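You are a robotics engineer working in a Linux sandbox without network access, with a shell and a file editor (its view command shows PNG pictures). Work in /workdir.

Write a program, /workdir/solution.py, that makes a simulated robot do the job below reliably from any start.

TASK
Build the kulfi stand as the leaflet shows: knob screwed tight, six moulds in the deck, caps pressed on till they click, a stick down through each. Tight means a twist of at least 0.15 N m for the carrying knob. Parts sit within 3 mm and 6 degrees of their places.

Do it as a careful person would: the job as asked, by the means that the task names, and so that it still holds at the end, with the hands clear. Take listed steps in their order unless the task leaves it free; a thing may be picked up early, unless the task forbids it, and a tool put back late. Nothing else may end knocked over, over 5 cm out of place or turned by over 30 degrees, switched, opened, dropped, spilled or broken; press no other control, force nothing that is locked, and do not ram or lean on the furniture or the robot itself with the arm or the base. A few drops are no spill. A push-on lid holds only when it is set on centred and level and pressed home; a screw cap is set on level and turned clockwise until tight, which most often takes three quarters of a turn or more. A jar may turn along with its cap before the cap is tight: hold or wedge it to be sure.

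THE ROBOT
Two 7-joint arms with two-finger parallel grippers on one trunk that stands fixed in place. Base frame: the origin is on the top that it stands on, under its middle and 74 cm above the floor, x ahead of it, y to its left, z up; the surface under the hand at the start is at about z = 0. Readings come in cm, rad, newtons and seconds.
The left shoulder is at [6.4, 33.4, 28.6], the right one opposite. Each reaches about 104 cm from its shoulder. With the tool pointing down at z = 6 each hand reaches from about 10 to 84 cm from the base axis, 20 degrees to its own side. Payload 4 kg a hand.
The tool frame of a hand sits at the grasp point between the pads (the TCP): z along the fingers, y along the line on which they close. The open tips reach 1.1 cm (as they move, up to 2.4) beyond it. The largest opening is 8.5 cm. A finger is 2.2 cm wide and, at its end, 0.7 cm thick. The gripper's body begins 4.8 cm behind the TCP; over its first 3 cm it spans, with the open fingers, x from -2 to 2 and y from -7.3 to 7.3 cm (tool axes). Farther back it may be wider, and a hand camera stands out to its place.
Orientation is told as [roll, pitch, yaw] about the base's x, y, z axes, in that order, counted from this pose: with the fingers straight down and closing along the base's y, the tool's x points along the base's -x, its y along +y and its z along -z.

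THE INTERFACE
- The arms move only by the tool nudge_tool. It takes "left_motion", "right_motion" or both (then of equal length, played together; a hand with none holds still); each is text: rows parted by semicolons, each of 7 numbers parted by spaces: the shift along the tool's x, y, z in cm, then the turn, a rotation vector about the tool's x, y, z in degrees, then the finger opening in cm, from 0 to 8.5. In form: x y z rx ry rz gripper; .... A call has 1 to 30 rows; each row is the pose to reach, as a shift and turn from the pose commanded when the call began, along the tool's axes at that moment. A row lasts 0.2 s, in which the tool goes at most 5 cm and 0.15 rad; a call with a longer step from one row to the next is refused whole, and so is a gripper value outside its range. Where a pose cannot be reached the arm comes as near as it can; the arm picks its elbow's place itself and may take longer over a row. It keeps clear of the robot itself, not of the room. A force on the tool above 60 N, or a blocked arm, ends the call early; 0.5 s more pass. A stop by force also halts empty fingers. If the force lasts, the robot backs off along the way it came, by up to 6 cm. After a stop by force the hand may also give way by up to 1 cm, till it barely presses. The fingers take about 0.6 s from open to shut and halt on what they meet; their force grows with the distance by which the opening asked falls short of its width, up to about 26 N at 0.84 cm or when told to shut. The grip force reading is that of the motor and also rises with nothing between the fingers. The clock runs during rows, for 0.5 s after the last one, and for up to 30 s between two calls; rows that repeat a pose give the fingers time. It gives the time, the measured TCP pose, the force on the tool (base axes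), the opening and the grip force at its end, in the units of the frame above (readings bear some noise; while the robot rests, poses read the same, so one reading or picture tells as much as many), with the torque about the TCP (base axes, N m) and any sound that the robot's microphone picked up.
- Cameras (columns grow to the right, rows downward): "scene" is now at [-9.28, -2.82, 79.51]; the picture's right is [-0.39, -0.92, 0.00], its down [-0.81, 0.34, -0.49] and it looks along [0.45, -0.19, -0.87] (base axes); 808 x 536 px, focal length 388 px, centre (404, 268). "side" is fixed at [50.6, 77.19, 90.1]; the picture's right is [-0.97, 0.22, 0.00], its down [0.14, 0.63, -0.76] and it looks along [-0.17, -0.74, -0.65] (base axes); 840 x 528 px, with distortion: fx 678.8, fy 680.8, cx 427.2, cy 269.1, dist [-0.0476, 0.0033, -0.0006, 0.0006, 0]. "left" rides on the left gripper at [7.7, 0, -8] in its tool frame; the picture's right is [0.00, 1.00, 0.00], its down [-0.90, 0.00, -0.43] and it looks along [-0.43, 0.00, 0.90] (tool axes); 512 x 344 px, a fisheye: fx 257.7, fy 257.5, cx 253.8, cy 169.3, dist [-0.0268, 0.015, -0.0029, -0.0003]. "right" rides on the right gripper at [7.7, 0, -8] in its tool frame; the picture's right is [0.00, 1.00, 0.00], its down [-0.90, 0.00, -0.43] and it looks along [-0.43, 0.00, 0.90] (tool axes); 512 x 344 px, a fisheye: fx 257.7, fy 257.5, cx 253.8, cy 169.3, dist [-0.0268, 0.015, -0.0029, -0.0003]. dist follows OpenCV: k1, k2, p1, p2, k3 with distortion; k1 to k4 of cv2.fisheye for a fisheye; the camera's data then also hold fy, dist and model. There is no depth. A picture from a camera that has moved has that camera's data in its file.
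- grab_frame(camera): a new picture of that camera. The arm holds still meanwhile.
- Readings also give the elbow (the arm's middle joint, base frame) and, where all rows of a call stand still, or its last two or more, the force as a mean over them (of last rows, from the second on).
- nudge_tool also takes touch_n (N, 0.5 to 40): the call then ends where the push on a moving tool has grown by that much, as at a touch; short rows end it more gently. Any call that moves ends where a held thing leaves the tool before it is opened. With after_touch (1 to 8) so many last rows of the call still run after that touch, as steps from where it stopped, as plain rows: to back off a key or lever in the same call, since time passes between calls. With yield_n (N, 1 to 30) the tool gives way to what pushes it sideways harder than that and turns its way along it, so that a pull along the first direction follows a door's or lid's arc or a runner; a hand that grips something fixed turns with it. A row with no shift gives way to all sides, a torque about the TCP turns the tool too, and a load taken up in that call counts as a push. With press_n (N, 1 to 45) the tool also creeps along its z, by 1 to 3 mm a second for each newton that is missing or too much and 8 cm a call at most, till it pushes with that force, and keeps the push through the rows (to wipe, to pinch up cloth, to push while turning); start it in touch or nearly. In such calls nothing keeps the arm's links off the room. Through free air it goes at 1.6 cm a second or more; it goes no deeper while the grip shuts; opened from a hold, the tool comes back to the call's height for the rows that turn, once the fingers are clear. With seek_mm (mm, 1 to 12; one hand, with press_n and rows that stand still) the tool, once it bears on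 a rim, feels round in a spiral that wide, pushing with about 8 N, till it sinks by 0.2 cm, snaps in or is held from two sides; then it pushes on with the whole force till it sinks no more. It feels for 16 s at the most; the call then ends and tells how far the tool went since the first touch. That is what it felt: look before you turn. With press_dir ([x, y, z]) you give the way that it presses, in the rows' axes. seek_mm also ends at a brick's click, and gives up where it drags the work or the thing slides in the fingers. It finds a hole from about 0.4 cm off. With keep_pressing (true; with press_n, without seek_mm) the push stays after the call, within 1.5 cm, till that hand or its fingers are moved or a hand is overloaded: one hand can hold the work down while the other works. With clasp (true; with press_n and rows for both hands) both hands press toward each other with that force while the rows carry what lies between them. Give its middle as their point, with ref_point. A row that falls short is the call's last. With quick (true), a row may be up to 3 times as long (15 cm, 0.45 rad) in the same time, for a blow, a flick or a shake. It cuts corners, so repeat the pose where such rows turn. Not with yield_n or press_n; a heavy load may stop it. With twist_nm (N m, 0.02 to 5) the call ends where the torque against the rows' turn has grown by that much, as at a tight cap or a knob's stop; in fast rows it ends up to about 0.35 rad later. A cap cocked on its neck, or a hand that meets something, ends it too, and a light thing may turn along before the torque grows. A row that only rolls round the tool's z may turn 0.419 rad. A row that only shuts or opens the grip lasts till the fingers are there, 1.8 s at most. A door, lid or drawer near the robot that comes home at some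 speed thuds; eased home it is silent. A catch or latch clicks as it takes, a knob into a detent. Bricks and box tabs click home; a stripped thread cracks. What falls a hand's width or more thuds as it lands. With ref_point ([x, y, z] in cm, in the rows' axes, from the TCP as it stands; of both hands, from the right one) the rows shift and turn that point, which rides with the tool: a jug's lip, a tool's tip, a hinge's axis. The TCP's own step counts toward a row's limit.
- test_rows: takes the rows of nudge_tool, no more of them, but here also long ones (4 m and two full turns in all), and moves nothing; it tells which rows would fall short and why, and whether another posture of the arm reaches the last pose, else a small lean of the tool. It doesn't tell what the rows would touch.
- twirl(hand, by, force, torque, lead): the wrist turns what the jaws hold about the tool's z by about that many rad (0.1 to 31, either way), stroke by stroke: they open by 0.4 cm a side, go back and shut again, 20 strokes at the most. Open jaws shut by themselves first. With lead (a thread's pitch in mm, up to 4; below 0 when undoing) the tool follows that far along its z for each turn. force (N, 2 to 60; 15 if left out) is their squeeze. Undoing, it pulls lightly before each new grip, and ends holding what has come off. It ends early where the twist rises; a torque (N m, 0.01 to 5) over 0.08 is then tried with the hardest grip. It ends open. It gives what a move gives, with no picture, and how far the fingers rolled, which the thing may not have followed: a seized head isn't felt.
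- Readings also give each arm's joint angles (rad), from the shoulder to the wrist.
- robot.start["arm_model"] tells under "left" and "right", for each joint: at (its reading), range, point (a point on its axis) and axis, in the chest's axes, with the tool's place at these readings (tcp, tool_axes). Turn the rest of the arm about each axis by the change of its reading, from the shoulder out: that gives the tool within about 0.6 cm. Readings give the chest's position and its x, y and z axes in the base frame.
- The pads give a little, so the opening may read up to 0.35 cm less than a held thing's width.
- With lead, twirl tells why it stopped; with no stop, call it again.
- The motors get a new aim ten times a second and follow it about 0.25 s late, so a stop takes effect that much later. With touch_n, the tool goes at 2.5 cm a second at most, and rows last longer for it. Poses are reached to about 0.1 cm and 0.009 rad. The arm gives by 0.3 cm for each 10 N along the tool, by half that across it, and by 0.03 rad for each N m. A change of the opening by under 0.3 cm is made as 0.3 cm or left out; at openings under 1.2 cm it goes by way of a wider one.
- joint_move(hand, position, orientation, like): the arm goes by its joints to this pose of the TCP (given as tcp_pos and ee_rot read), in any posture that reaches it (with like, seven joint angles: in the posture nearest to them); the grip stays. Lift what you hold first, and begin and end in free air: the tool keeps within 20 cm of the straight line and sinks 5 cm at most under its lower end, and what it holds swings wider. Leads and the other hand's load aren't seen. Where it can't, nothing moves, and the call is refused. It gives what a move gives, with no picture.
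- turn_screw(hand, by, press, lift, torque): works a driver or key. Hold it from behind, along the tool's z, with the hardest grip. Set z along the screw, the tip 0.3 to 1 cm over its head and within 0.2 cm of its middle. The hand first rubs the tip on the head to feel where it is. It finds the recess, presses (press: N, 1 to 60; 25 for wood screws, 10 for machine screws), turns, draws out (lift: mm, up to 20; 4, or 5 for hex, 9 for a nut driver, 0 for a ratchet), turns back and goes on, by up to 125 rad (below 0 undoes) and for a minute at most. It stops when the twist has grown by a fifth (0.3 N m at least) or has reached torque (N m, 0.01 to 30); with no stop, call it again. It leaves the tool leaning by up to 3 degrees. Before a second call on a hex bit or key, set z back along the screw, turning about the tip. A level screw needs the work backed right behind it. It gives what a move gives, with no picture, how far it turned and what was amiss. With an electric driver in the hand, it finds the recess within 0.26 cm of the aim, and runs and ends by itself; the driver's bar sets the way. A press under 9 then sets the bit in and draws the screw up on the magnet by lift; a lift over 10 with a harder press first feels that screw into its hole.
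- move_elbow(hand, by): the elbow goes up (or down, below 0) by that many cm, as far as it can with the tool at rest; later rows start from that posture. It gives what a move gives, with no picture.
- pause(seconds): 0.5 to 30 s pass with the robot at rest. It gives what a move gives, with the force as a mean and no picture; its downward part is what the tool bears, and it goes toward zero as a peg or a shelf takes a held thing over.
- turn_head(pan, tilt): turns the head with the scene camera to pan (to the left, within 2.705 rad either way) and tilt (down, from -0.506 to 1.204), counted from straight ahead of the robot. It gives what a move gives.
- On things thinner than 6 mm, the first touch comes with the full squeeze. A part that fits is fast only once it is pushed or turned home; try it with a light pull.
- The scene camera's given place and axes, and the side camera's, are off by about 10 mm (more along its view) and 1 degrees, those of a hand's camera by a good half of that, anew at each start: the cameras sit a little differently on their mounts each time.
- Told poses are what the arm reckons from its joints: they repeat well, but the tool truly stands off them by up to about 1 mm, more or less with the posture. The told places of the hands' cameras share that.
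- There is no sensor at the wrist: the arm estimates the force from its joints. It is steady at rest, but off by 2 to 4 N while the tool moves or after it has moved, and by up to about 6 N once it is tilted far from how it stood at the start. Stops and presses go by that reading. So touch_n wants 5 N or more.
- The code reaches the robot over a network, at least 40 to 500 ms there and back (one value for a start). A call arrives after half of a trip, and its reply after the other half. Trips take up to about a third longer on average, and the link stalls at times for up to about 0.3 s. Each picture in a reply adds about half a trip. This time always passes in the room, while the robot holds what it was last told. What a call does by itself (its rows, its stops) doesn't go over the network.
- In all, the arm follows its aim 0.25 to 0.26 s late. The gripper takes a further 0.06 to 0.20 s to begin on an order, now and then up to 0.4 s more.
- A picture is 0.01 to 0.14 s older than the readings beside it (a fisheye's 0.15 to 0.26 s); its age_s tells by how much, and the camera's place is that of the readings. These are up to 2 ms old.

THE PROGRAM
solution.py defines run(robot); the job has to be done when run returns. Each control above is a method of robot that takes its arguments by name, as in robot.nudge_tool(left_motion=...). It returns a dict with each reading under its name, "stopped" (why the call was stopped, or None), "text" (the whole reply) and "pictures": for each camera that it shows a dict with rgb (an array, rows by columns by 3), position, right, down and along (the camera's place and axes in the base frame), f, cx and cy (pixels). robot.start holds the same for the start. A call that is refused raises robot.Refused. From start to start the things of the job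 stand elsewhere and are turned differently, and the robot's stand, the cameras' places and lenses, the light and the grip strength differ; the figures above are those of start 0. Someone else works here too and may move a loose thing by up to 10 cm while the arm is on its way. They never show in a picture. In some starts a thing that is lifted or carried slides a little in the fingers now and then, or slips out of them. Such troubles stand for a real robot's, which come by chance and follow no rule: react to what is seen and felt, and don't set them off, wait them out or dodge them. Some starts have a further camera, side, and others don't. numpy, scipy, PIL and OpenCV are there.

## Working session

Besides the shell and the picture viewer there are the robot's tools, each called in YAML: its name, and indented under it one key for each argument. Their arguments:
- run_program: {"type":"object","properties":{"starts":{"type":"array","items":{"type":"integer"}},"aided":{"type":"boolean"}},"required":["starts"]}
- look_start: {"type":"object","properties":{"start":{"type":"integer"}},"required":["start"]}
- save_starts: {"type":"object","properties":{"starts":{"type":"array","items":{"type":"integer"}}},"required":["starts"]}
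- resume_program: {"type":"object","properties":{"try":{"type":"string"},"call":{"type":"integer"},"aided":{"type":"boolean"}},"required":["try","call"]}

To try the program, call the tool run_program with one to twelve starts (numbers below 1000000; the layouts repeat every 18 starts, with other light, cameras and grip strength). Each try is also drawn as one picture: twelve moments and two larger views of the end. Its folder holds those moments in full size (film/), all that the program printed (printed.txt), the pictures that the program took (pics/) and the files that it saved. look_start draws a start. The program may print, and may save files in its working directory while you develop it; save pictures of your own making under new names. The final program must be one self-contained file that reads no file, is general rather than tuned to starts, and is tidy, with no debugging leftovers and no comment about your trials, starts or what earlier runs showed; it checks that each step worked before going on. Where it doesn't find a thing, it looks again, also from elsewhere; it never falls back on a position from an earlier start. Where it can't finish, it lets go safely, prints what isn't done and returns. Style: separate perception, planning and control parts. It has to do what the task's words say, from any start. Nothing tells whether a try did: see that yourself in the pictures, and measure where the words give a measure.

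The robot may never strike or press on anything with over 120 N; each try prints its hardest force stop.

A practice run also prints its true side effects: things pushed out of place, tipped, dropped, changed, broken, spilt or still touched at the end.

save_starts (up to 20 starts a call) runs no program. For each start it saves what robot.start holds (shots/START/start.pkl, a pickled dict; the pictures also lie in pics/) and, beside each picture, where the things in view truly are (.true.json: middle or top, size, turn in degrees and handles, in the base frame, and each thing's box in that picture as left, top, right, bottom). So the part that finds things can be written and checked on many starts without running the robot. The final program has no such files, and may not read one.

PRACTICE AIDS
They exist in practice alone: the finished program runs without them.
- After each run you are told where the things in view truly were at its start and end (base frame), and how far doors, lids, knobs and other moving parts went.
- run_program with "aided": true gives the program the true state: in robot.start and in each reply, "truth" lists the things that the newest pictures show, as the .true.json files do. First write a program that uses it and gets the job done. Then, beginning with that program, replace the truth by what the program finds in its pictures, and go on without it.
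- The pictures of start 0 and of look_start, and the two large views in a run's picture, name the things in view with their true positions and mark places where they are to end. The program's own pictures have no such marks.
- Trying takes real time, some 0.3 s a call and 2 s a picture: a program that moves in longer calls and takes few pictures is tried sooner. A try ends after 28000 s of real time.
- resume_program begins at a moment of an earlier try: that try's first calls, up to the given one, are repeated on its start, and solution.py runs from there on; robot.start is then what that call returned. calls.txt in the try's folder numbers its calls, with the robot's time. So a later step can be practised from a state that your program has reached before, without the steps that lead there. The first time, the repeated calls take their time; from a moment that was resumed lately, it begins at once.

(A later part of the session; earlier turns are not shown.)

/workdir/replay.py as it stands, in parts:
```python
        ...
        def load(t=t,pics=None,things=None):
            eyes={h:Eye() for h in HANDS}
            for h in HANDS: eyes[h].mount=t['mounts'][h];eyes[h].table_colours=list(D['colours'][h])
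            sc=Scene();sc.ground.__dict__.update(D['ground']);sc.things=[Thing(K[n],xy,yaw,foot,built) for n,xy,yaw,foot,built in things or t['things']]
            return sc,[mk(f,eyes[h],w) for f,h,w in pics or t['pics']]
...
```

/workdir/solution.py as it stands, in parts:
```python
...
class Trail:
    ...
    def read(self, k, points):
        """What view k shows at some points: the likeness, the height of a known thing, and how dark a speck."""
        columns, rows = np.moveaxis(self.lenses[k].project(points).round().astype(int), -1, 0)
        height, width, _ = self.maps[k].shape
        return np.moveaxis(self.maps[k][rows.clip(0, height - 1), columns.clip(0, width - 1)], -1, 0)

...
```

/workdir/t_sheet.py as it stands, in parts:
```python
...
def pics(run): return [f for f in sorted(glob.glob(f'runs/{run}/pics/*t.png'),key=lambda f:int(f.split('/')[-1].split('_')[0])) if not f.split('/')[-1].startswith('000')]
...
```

```bash
cd /workdir && cat t_sheet.py; ls runs/032_start100/pics/*.png | xargs -n1 basename | tr '\n' ' '; echo; awk '{printf "%s:%s:%s ", $1,$2,substr($4,1,1)}' runs/032_start100/calls.txt | cut -c1-6000; ls runs/032_start100/film; cat runs/032_start90/printed.txt
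```

```text
import glob,sys,numpy as np,cv2,json
def pics(run): return [f for f in sorted(glob.glob(f'runs/{run}/pics/*t.png'),key=lambda f:int(f.split('/')[-1].split('_')[0])) if not f.split('/')[-1].startswith('000')]
if __name__=='__main__':
    ims=[]
    for a in sys.argv[1:]:
        run,lo,hi=a.split(':');fs=pics(run)
        for i in range(int(lo),int(hi)):
            im=cv2.imread(fs[i]);im=(255*(im/255)**.7).astype(np.uint8);im=cv2.resize(im,(384,258),interpolation=cv2.INTER_AREA)
            cv2.putText(im,f'{run[-2:]}:{i}',(150,20),0,.6,(0,255,255),2);ims.append(im)
    ims+=[ims[0]*0]*(-len(ims)%4)
    cv2.imwrite('v/x.png',np.vstack([np.hstack(ims[i:i+4]) for i in range(0,len(ims),4)]))
000_left.png 000_right.png 000_scene.png 000_side.png 009_left.png 012_left.png 014_left.png 017_left.png 019_left.png 023_right.png 025_right.png 028_right.png 030_right.png 033_right.png 035_right.png 038_right.png 040_right.png 043_right.png 045_right.png 048_right.png 051_right.png 053_right.png 056_right.png 060_right.png 062_right.png 070_right.png 078_right.png 082_right.png 084_right.png 092_right.png 153_right.png 155_right.png 157_right.png 159_right.png 162_right.png 168_right.png 170_right.png 172_right.png 174_right.png 176_right.png 181_right.png 184_right.png 186_right.png 193_right.png 199_right.png 203_right.png 205_right.png 207_right.png 209_right.png 211_right.png 215_right.png 218_right.png 220_right.png 222_right.png 224_right.png 226_right.png 231_right.png 234_right.png 236_right.png 238_right.png 241_right.png 248_left.png 250_left.png 252_left.png 256_left.png 258_left.png 276_left.png 278_left.png 280_left.png 282_left.png 285_left.png 290_right.png 292_right.png 298_right.png 301_right.png 306_right.png 310_right.png 312_right.png 319_right.png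 325_right.png 328_right.png 330_right.png 343_right.png 345_right.png 351_right.png 357_right.png 361_right.png 363_right.png 375_right.png 377_right.png 383_right.png 390_right.png 394_right.png 396_right.png 409_right.png 411_right.png 417_right.png 419_right.png 424_right.png 427_right.png 429_right.png 436_right.png 449_right.png 451_right.png 457_right.png 470_right.png 472_right.png 478_right.png 494_right.png 496_right.png 503_right.png 516_right.png 518_right.png 530_right.png 532_right.png 538_right.png 554_right.png 556_right.png 562_right.png 575_right.png 577_right.png 584_right.png 590_right.png 593_right.png 595_right.png 601_right.png 607_right.png 610_right.png 612_right.png 619_right.png 625_right.png 628_right.png 630_right.png 636_right.png 642_right.png 645_right.png 648_right.png 654_right.png 660_right.png 663_right.png 665_right.png 671_right.png 677_right.png 
1:0.9:n 2:8.5:j 3:9.4:n 4:15.7:j 5:17.3:n 6:19.4:n 7:19.6:g 8:22.6:n 9:22.9:g 10:26.8:n 11:27.1:g 12:30.6:n 13:30.8:g 14:33.8:n 15:34.1:g 16:38.2:n 17:39.6:n 18:39.8:g 19:42.7:n 20:42.9:g 21:46.5:n 22:46.7:g 23:49.3:n 24:49.6:g 25:52.5:n 26:52.7:g 27:56.8:n 28:57.0:g 29:60.6:n 30:60.8:g 31:63.8:n 32:64.0:g 33:78.9:n 34:79.2:g 35:82.5:n 36:82.8:g 37:87.8:n 38:88.0:g 39:93.0:n 40:93.2:g 41:96.5:n 42:97.0:g 43:99.0:n 44:99.3:g 45:99.8:t 46:104.6:n 47:104.8:g 48:106.6:n 49:106.9:g 50:108.3:n 51:110.9:n 52:112.5:n 53:113.7:n 54:117.3:n 55:117.7:g 56:120.6:n 57:121.8:n 58:126.0:n 59:127.5:n 60:129.0:n 61:130.8:n 62:131.1:g 63:131.6:t 64:134.2:n 65:134.5:g 66:136.3:n 67:136.5:g 68:137.8:n 69:140.4:n 70:141.9:n 71:143.1:n 72:146.1:n 73:149.1:n 74:149.4:g 75:151.5:n 76:152.7:n 77:154.7:n 78:159.9:n 79:161.7:n 80:166.8:n 81:168.1:n 82:169.7:n 83:175.4:n 84:177.3:n 85:182.6:n 86:183.9:n 87:185.4:n 88:190.6:n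 89:192.4:n 90:197.5:n 91:198.7:n 92:200.8:n 93:206.0:n 94:207.4:n 95:212.7:n 96:213.9:n 97:215.4:n 98:220.6:n 99:222.1:n 100:227.4:n 101:228.7:n 102:230.3:n 103:235.4:n 104:236.8:n 105:241.9:n 106:243.1:n 107:244.7:n 108:249.8:n 109:251.2:n 110:256.3:n 111:257.5:n 112:259.2:n 113:265.9:n 114:267.9:n 115:273.1:n 116:274.3:n 117:275.9:n 118:280.9:n 119:282.3:n 120:286.0:n 121:287.2:n 122:288.7:n 123:289.8:n 124:290.1:g 125:291.5:n 126:291.8:g 127:293.2:n 128:293.5:g 129:294.9:n 130:295.2:g 131:296.6:n 132:296.9:g 133:298.9:n 134:300.3:n 135:301.4:n 136:303.0:n 137:304.2:n 138:304.4:g 139:305.8:n 140:306.1:g 141:307.5:n 142:307.8:g 143:309.2:n 144:309.5:g 145:310.9:n 146:311.1:g 147:312.9:n 148:314.2:n 149:316.6:n 150:316.8:g 151:317.6:t 152:320.6:n 153:320.8:g 154:322.5:n 155:322.9:g 156:324.2:n 157:326.8:n 158:329.0:n 159:330.1:n 160:332.9:n 161:333.2:g 162:335.1:n 163:336.6:n 164:343.0:n 165:344.3:n 166:345.7:n 167:346.0:g 168:346.5:t 169:350.9:n 170:351.1:g 171:352.8:n 172:353.1:g 173:355.1:n 174:355.3:g 175:357.4:n 176:357.6:g 177:361.8:n 178:362.1:g 179:366.1:n 180:369.7:n 181:369.9:g 182:371.5:n 183:374.5:n 184:374.8:g 185:378.1:n 186:378.4:g 187:381.7:n 188:382.0:g 189:385.3:n 190:385.6:g 191:388.9:n 192:389.3:g 193:395.4:n 194:401.8:j 195:406.4:n 196:406.6:g 197:409.9:n 198:410.2:g 199:413.6:n 200:413.9:g 201:417.2:n 202:417.4:g 203:420.8:n 204:423.9:m 205:424.2:g 206:430.9:n 207:438.2:j 208:439.8:n 209:443.7:n 210:446.9:n 211:447.2:g 212:451.2:n 213:451.6:g 214:456.5:n 215:456.8:g 216:461.7:n 217:464.4:m 218:464.6:g 219:467.9:n 220:468.2:g 221:468.6:t 222:472.4:n 223:473.9:n 224:478.3:n 225:479.9:n 226:481.1:n 227:481.4:t 228:483.5:n 229:485.5:n 230:487.5:n 231:489.5:m 232:492.5:n 233:494.0:n 234:495.6:n 235:498.3:n 236:500.5:n 237:500.7:g 238:504.0:n 239:504.3:g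 240:507.8:n 241:508.0:g 242:511.3:n 243:511.6:g 244:514.9:n 245:515.2:g 246:519.5:n 247:522.5:n 248:522.8:t 249:527.5:n 250:527.8:g 251:529.5:n 252:529.7:g 253:531.0:n 254:533.6:n 255:535.5:n 256:536.7:n 257:541.3:n 258:541.5:g 259:543.5:n 260:543.8:g 261:545.3:n 262:551.8:n 263:553.3:n 264:554.7:n 265:555.0:g 266:555.4:t 267:558.7:n 268:561.9:n 269:562.1:g 270:563.8:n 271:564.1:g 272:565.4:n 273:568.1:n 274:569.7:n 275:570.8:n 276:574.8:n 277:575.1:g 278:577.1:n 279:578.6:n 280:585.0:n 281:586.6:n 282:588.0:n 283:588.2:g 284:589.3:t 285:591.5:n 286:591.7:g 287:593.4:n 288:593.7:g 289:595.0:n 290:597.6:n 291:599.1:n 292:600.3:n 293:600.6:t 294:603.0:n 295:606.3:n 296:607.9:n 297:609.2:n 298:609.6:t 299:611.4:n 300:611.6:g 301:613.4:n 302:613.6:g 303:615.0:n 304:617.5:n 305:619.6:n 306:620.8:n 307:623.8:n 308:624.1:g 309:626.1:n 310:627.4:n 311:633.9:n 312:635.3:n 313:636.8:n 314:637.1:g 315:638.0:t 316:641.2:n 317:641.5:g 318:643.1:n 319:643.4:g 320:644.8:n 321:647.4:n 322:649.4:n 323:650.5:n 324:650.8:t 325:652.9:n 326:656.1:n 327:657.7:n 328:659.1:n 329:659.4:t 330:661.1:n 331:661.4:g 332:663.1:n 333:663.4:g 334:664.7:n 335:667.2:n 336:669.3:n 337:670.4:n 338:674.5:n 339:674.7:g 340:676.7:n 341:678.1:n 342:684.7:n 343:686.0:n 344:687.4:n 345:687.7:g 346:688.3:t 347:691.5:n 348:694.6:n 349:694.9:g 350:696.6:n 351:697.0:g 352:698.3:n 353:700.9:n 354:702.9:n 355:704.2:n 356:704.4:t 357:707.6:n 358:711.0:n 359:712.3:n 360:713.7:n 361:714.0:t 362:716.0:n 363:716.4:g 364:718.0:n 365:718.3:g 366:719.6:n 367:722.2:n 368:724.3:n 369:725.5:n 370:728.8:n 371:729.0:g 372:731.0:n 373:731.2:g 374:732.7:n 375:739.3:n 376:740.8:n 377:742.2:n 378:742.5:g 379:743.0:t 380:746.0:n 381:746.3:g 382:748.0:n 383:748.4:g 384:749.7:n 385:752.2:n 386:753.8:n 387:755.0:n 388:758.5:n 389:758.7:g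 390:760.6:n 391:762.0:n 392:763.0:n 393:765.2:n 394:767.6:n 395:768.8:n 396:770.0:n 397:771.2:n 398:772.8:n 399:774.1:n 400:774.5:t 401:777.5:n 402:777.7:g 403:779.4:n 404:779.7:g 405:781.0:n 406:783.6:n 407:785.2:n 408:786.4:n 409:790.3:n 410:790.6:g 411:792.5:n 412:793.9:n 413:796.0:n 414:798.4:n 415:799.6:n 416:800.8:n 417:802.0:n 418:803.4:n 419:804.8:n 420:805.1:t 421:808.9:n 422:809.1:g 423:810.8:n 424:811.1:g 425:812.4:n 426:815.0:n 427:816.6:n 428:817.7:n 429:822.4:n 430:822.7:g 431:824.7:n 432:826.0:n 433:828.3:n 434:830.7:n 435:831.9:n 436:833.1:n 437:834.4:n 438:835.8:n 439:837.1:n 440:837.6:t 441:838.1:t 442:838.5:t 443:841.9:n 444:845.3:n 445:845.5:g 446:847.2:n 447:847.5:g 448:848.9:n 449:851.6:n 450:853.1:n 451:854.3:n 452:858.0:n 453:861.2:n 454:861.5:g 455:863.4:n 456:864.8:n 457:867.0:n 458:869.3:n 459:870.5:n 460:871.6:n 461:873.2:n 462:874.6:n 463:875.3:t 464:877.4:n 465:879.5:n 466:879.8:g 467:881.6:n 468:881.8:g 469:883.1:n 470:885.7:n 471:887.3:n 472:888.5:n 473:888.8:t 474:891.0:n 475:894.4:n 476:896.0:n 477:897.4:n 478:897.7:t 479:899.9:n 480:900.2:g 481:901.9:n 482:902.2:g 483:903.6:n 484:906.1:n 485:907.7:n 486:908.9:n 487:911.3:n 488:911.6:g 489:913.5:n 490:914.9:n 491:915.9:n 492:916.9:n 493:917.8:n 494:919.9:n 495:922.3:n 496:923.4:n 497:924.6:n 498:925.8:n 499:927.2:n 500:928.5:n 501:929.1:t 502:932.1:n 503:932.3:g 504:934.0:n 505:934.3:g 506:935.7:n 507:938.3:n 508:939.9:n 509:941.0:n 510:945.8:n 511:946.0:g 512:947.9:n 513:949.4:n 
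00_0s.png
01_46s.png
02_99s.png
03_142s.png
04_206s.png
05_297s.png
06_370s.png
07_515s.png
08_714s.png
09_880s.png
10_1032s.png
11_1144s.png
Setback: the cap has slipped out of the fingers.
The kulfi stand is built.
```

View /workdir/runs/032_start100/film.png

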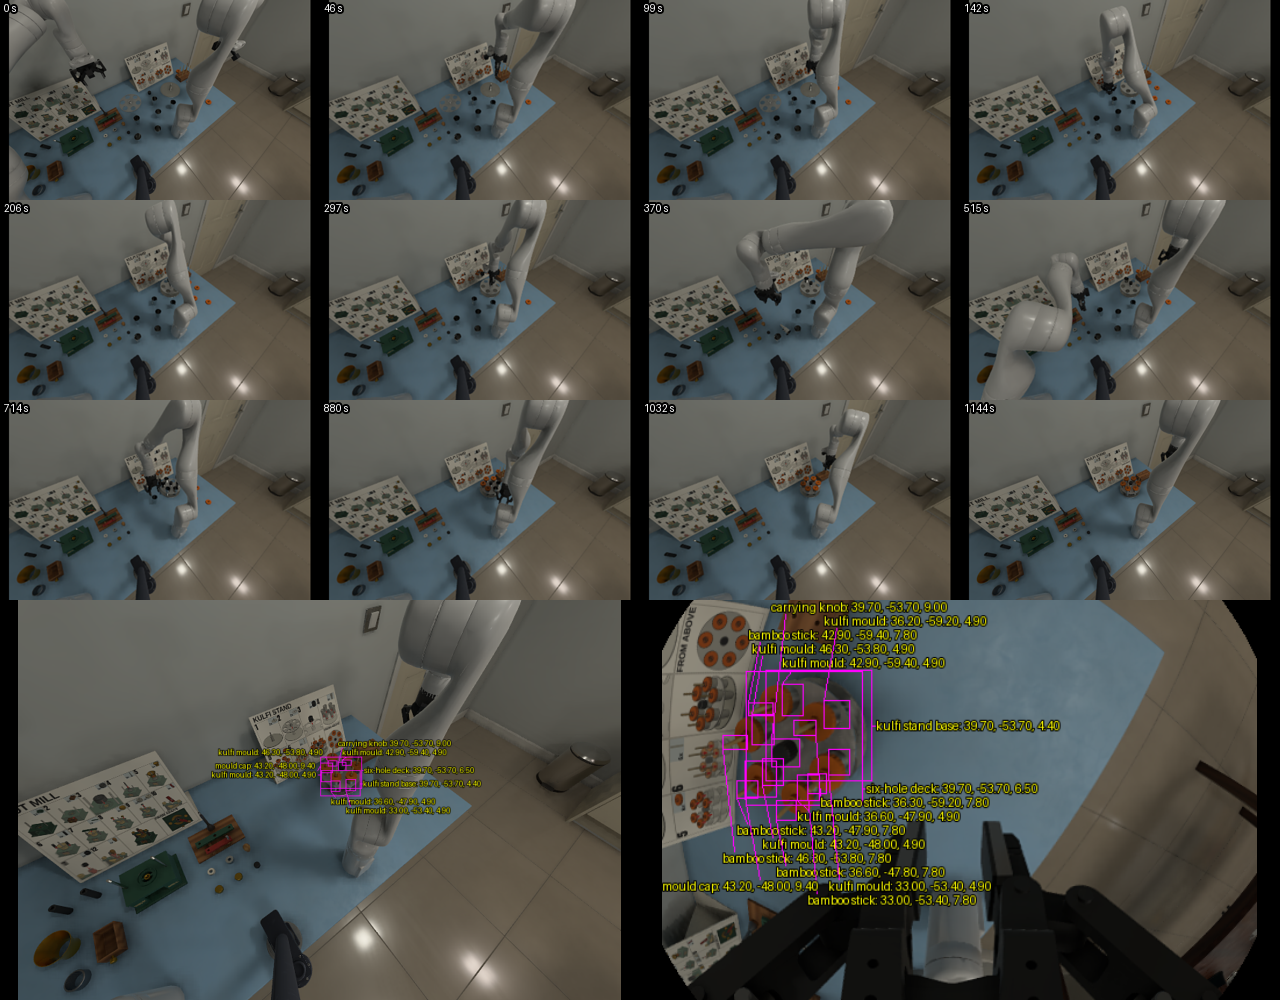

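```bash
cd /workdir && python t_sheet.py 032_start100:30:66 && python - <<'E'
import cv2,numpy as np
a=[cv2.imread(f'/workdir/runs/032_start100/film/{n}.png') for n in ('05_297s','06_370s')]
print(a[0].shape)
h,w=a[0].shape[:2]
c=[cv2.resize((255*(i[int(.25*h):int(.8*h),int(.35*w):int(.8*w)]/255)**.6).astype(np.uint8),None,fx=2,fy=2,interpolation=cv2.INTER_CUBIC) for i in a]
cv2.imwrite('/workdir/v/y.png',np.hstack(c))
E
```

```text
(400, 640, 3)
```

View /workdir/v/x.png

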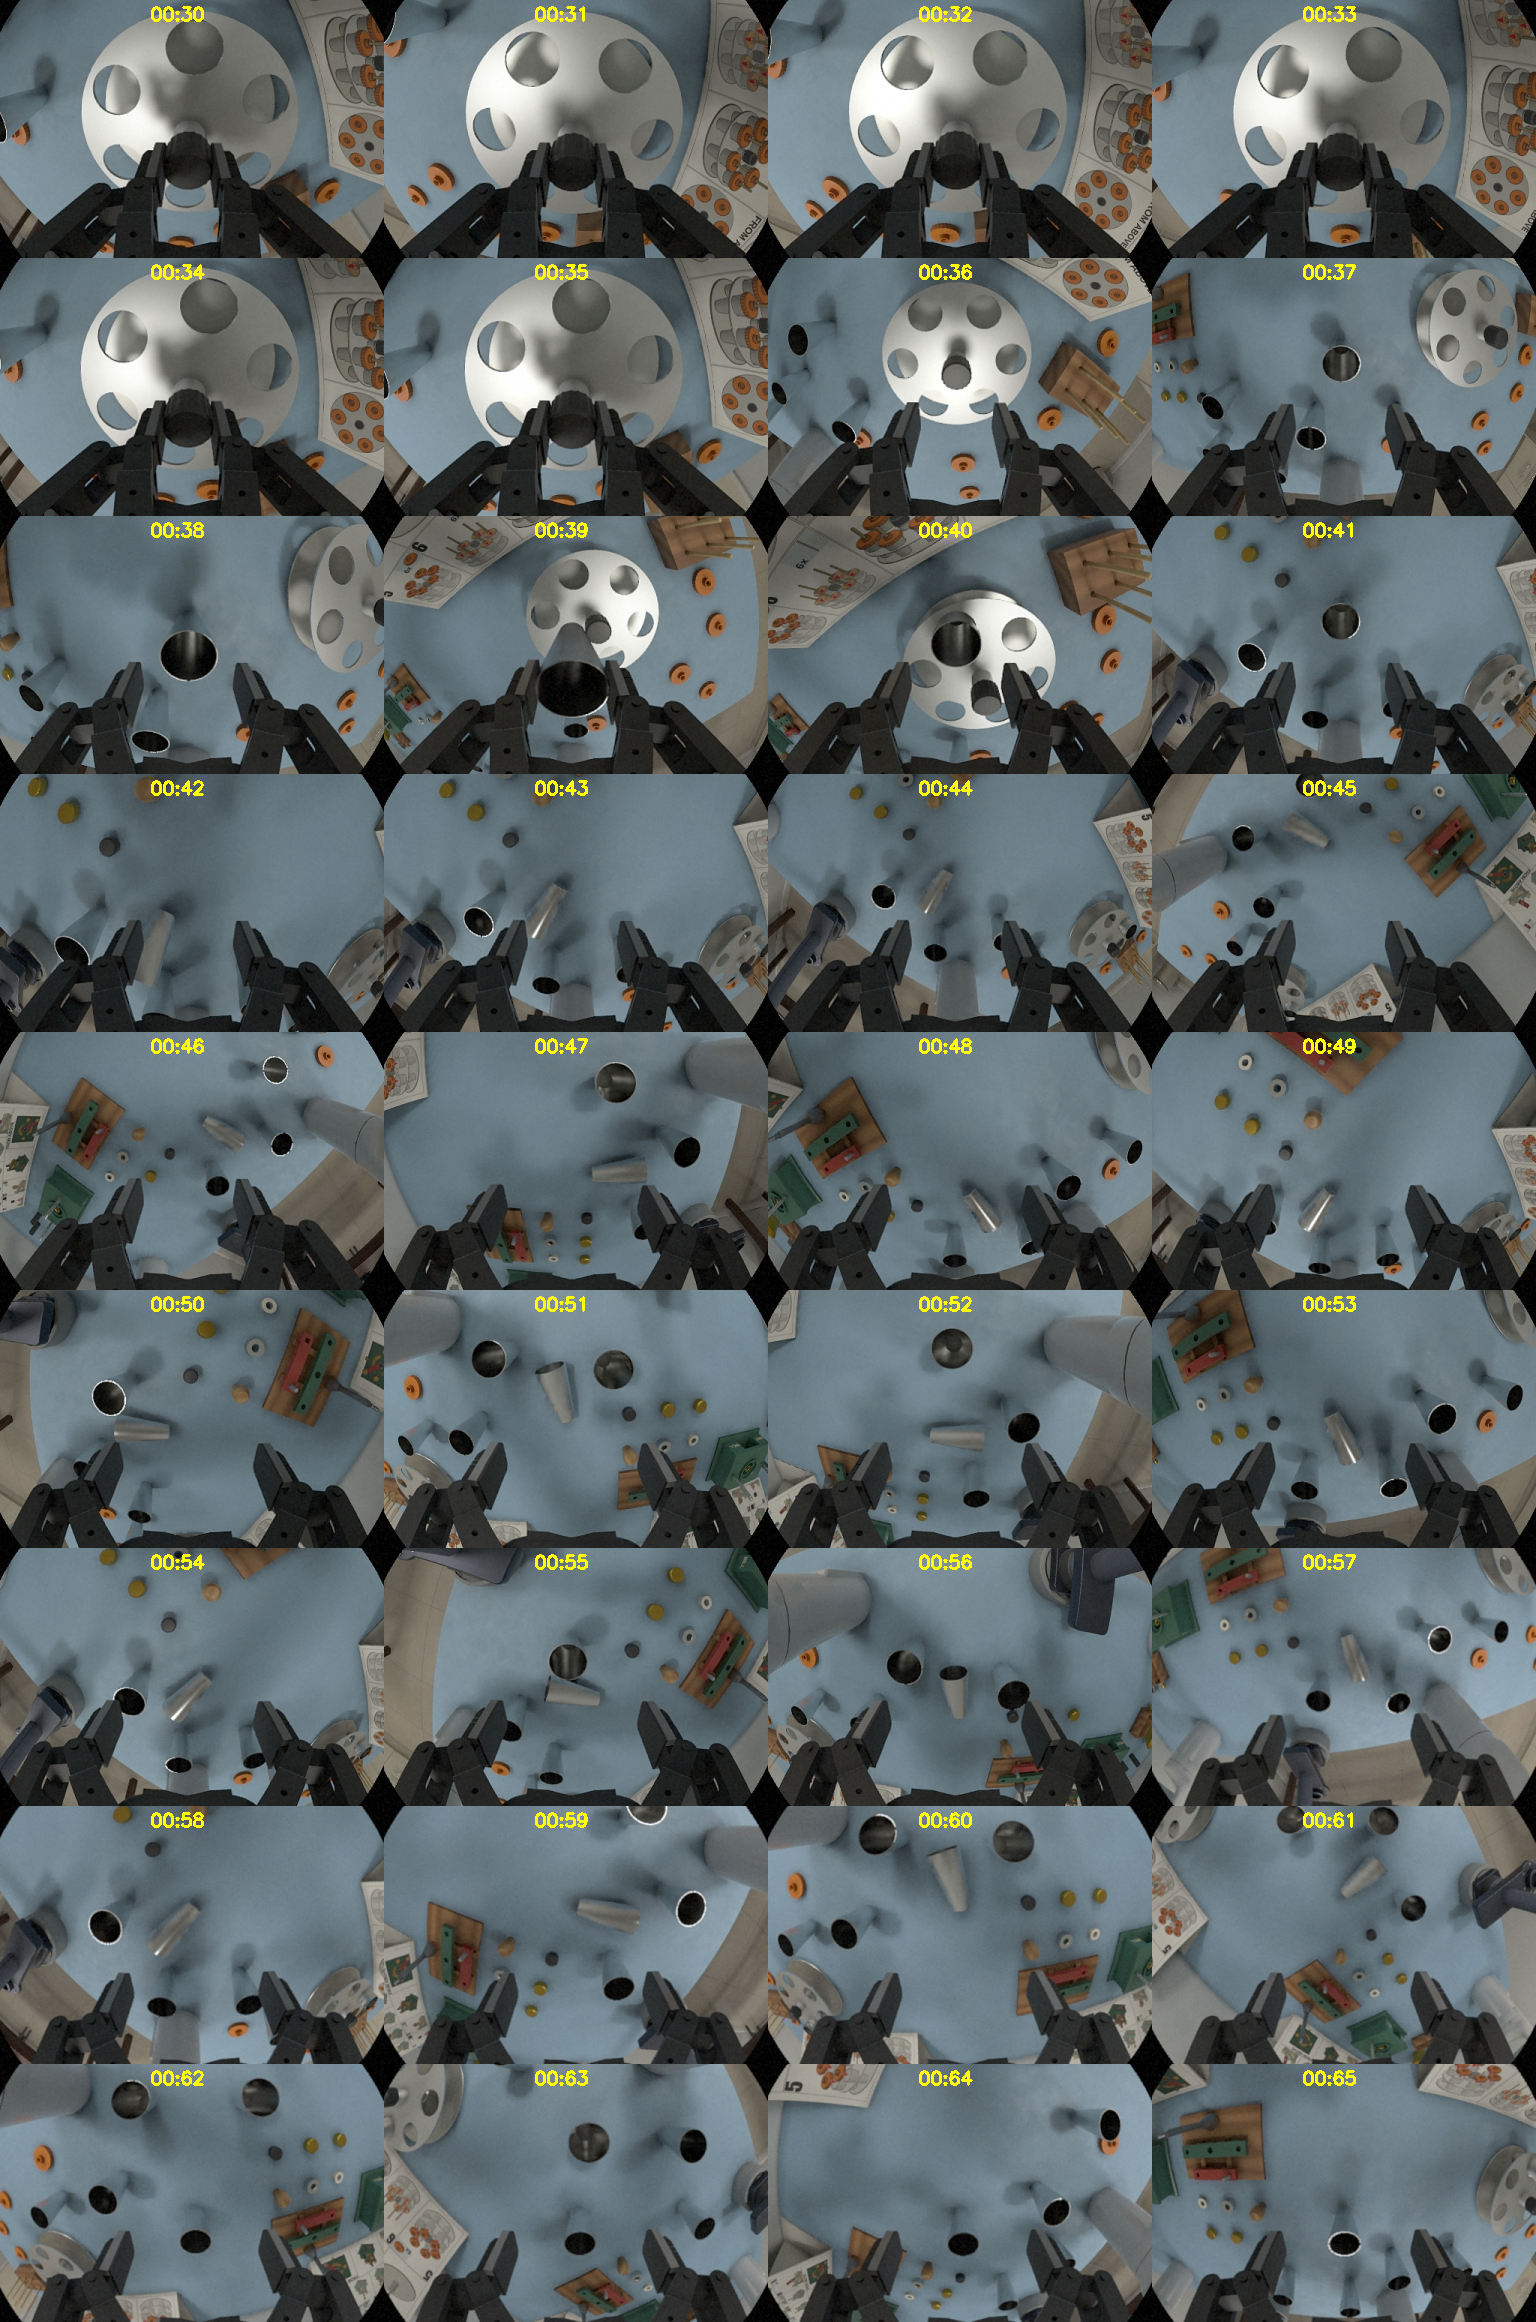

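View /workdir/v/y.png

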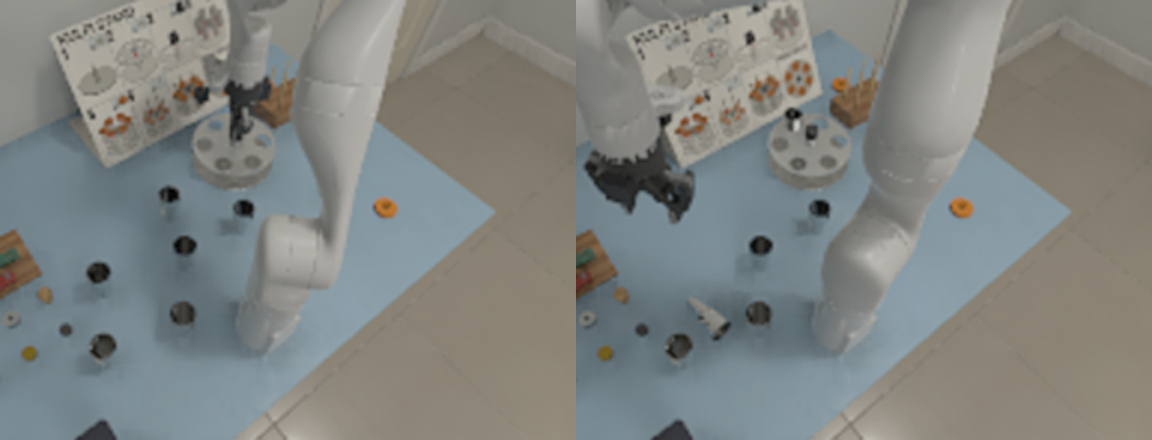

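```bash
cd /workdir && python - <<'E'
import json,numpy as np
from t_sheet import pics
fs=pics('032_start100')
for i in (37,38,41,42,43):
    j=json.load(open(fs[i][:-4]+'.json'))
    r,d,a=(np.array(j[k]) for k in ('right','down','along'))
    # tool axes from camera axes
    z=0.90*a-0.43*d; x=-0.43*a-0.90*d
    tcp=np.array(j['position'])-7.7*x+8*z
    print(i,fs[i].split('/')[-1],np.round(tcp,1))
E
cmp solution.py solution_final_032.py.bak && python -c "
import ast;s=open('solution.py').read();ast.parse(s);print('ok', 'open(' in s, 'truth' in s)"; grep -n "^import\|^from" solution.py; grep -n "print(" solution.py
```

```text
37 184_right.png [ 35.  -32.9  20.6]
38 186_right.png [ 35.  -32.9  12.6]
41 203_right.png [ 28.5 -13.4  20.6]
42 205_right.png [ 28.4 -13.3  12.6]
43 207_right.png [ 28.5 -13.3  19. ]
ok False False
6:from contextlib import suppress
7:from dataclasses import dataclass, field, replace
8:from functools import cache
9:from itertools import chain, islice, product
11:import cv2
12:import numpy as np
13:from scipy.ndimage import distance_transform_edt, map_coordinates, maximum_filter
14:from scipy.optimize import least_squares
15:from scipy.spatial.transform import Rotation
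2242:                print(f"Setback: {trouble}.")
2284:            print("The kulfi stand is built.")
2287:            print(f"Stopped: {reason}. Not fitted: {', '.join(lacking)}.")
```

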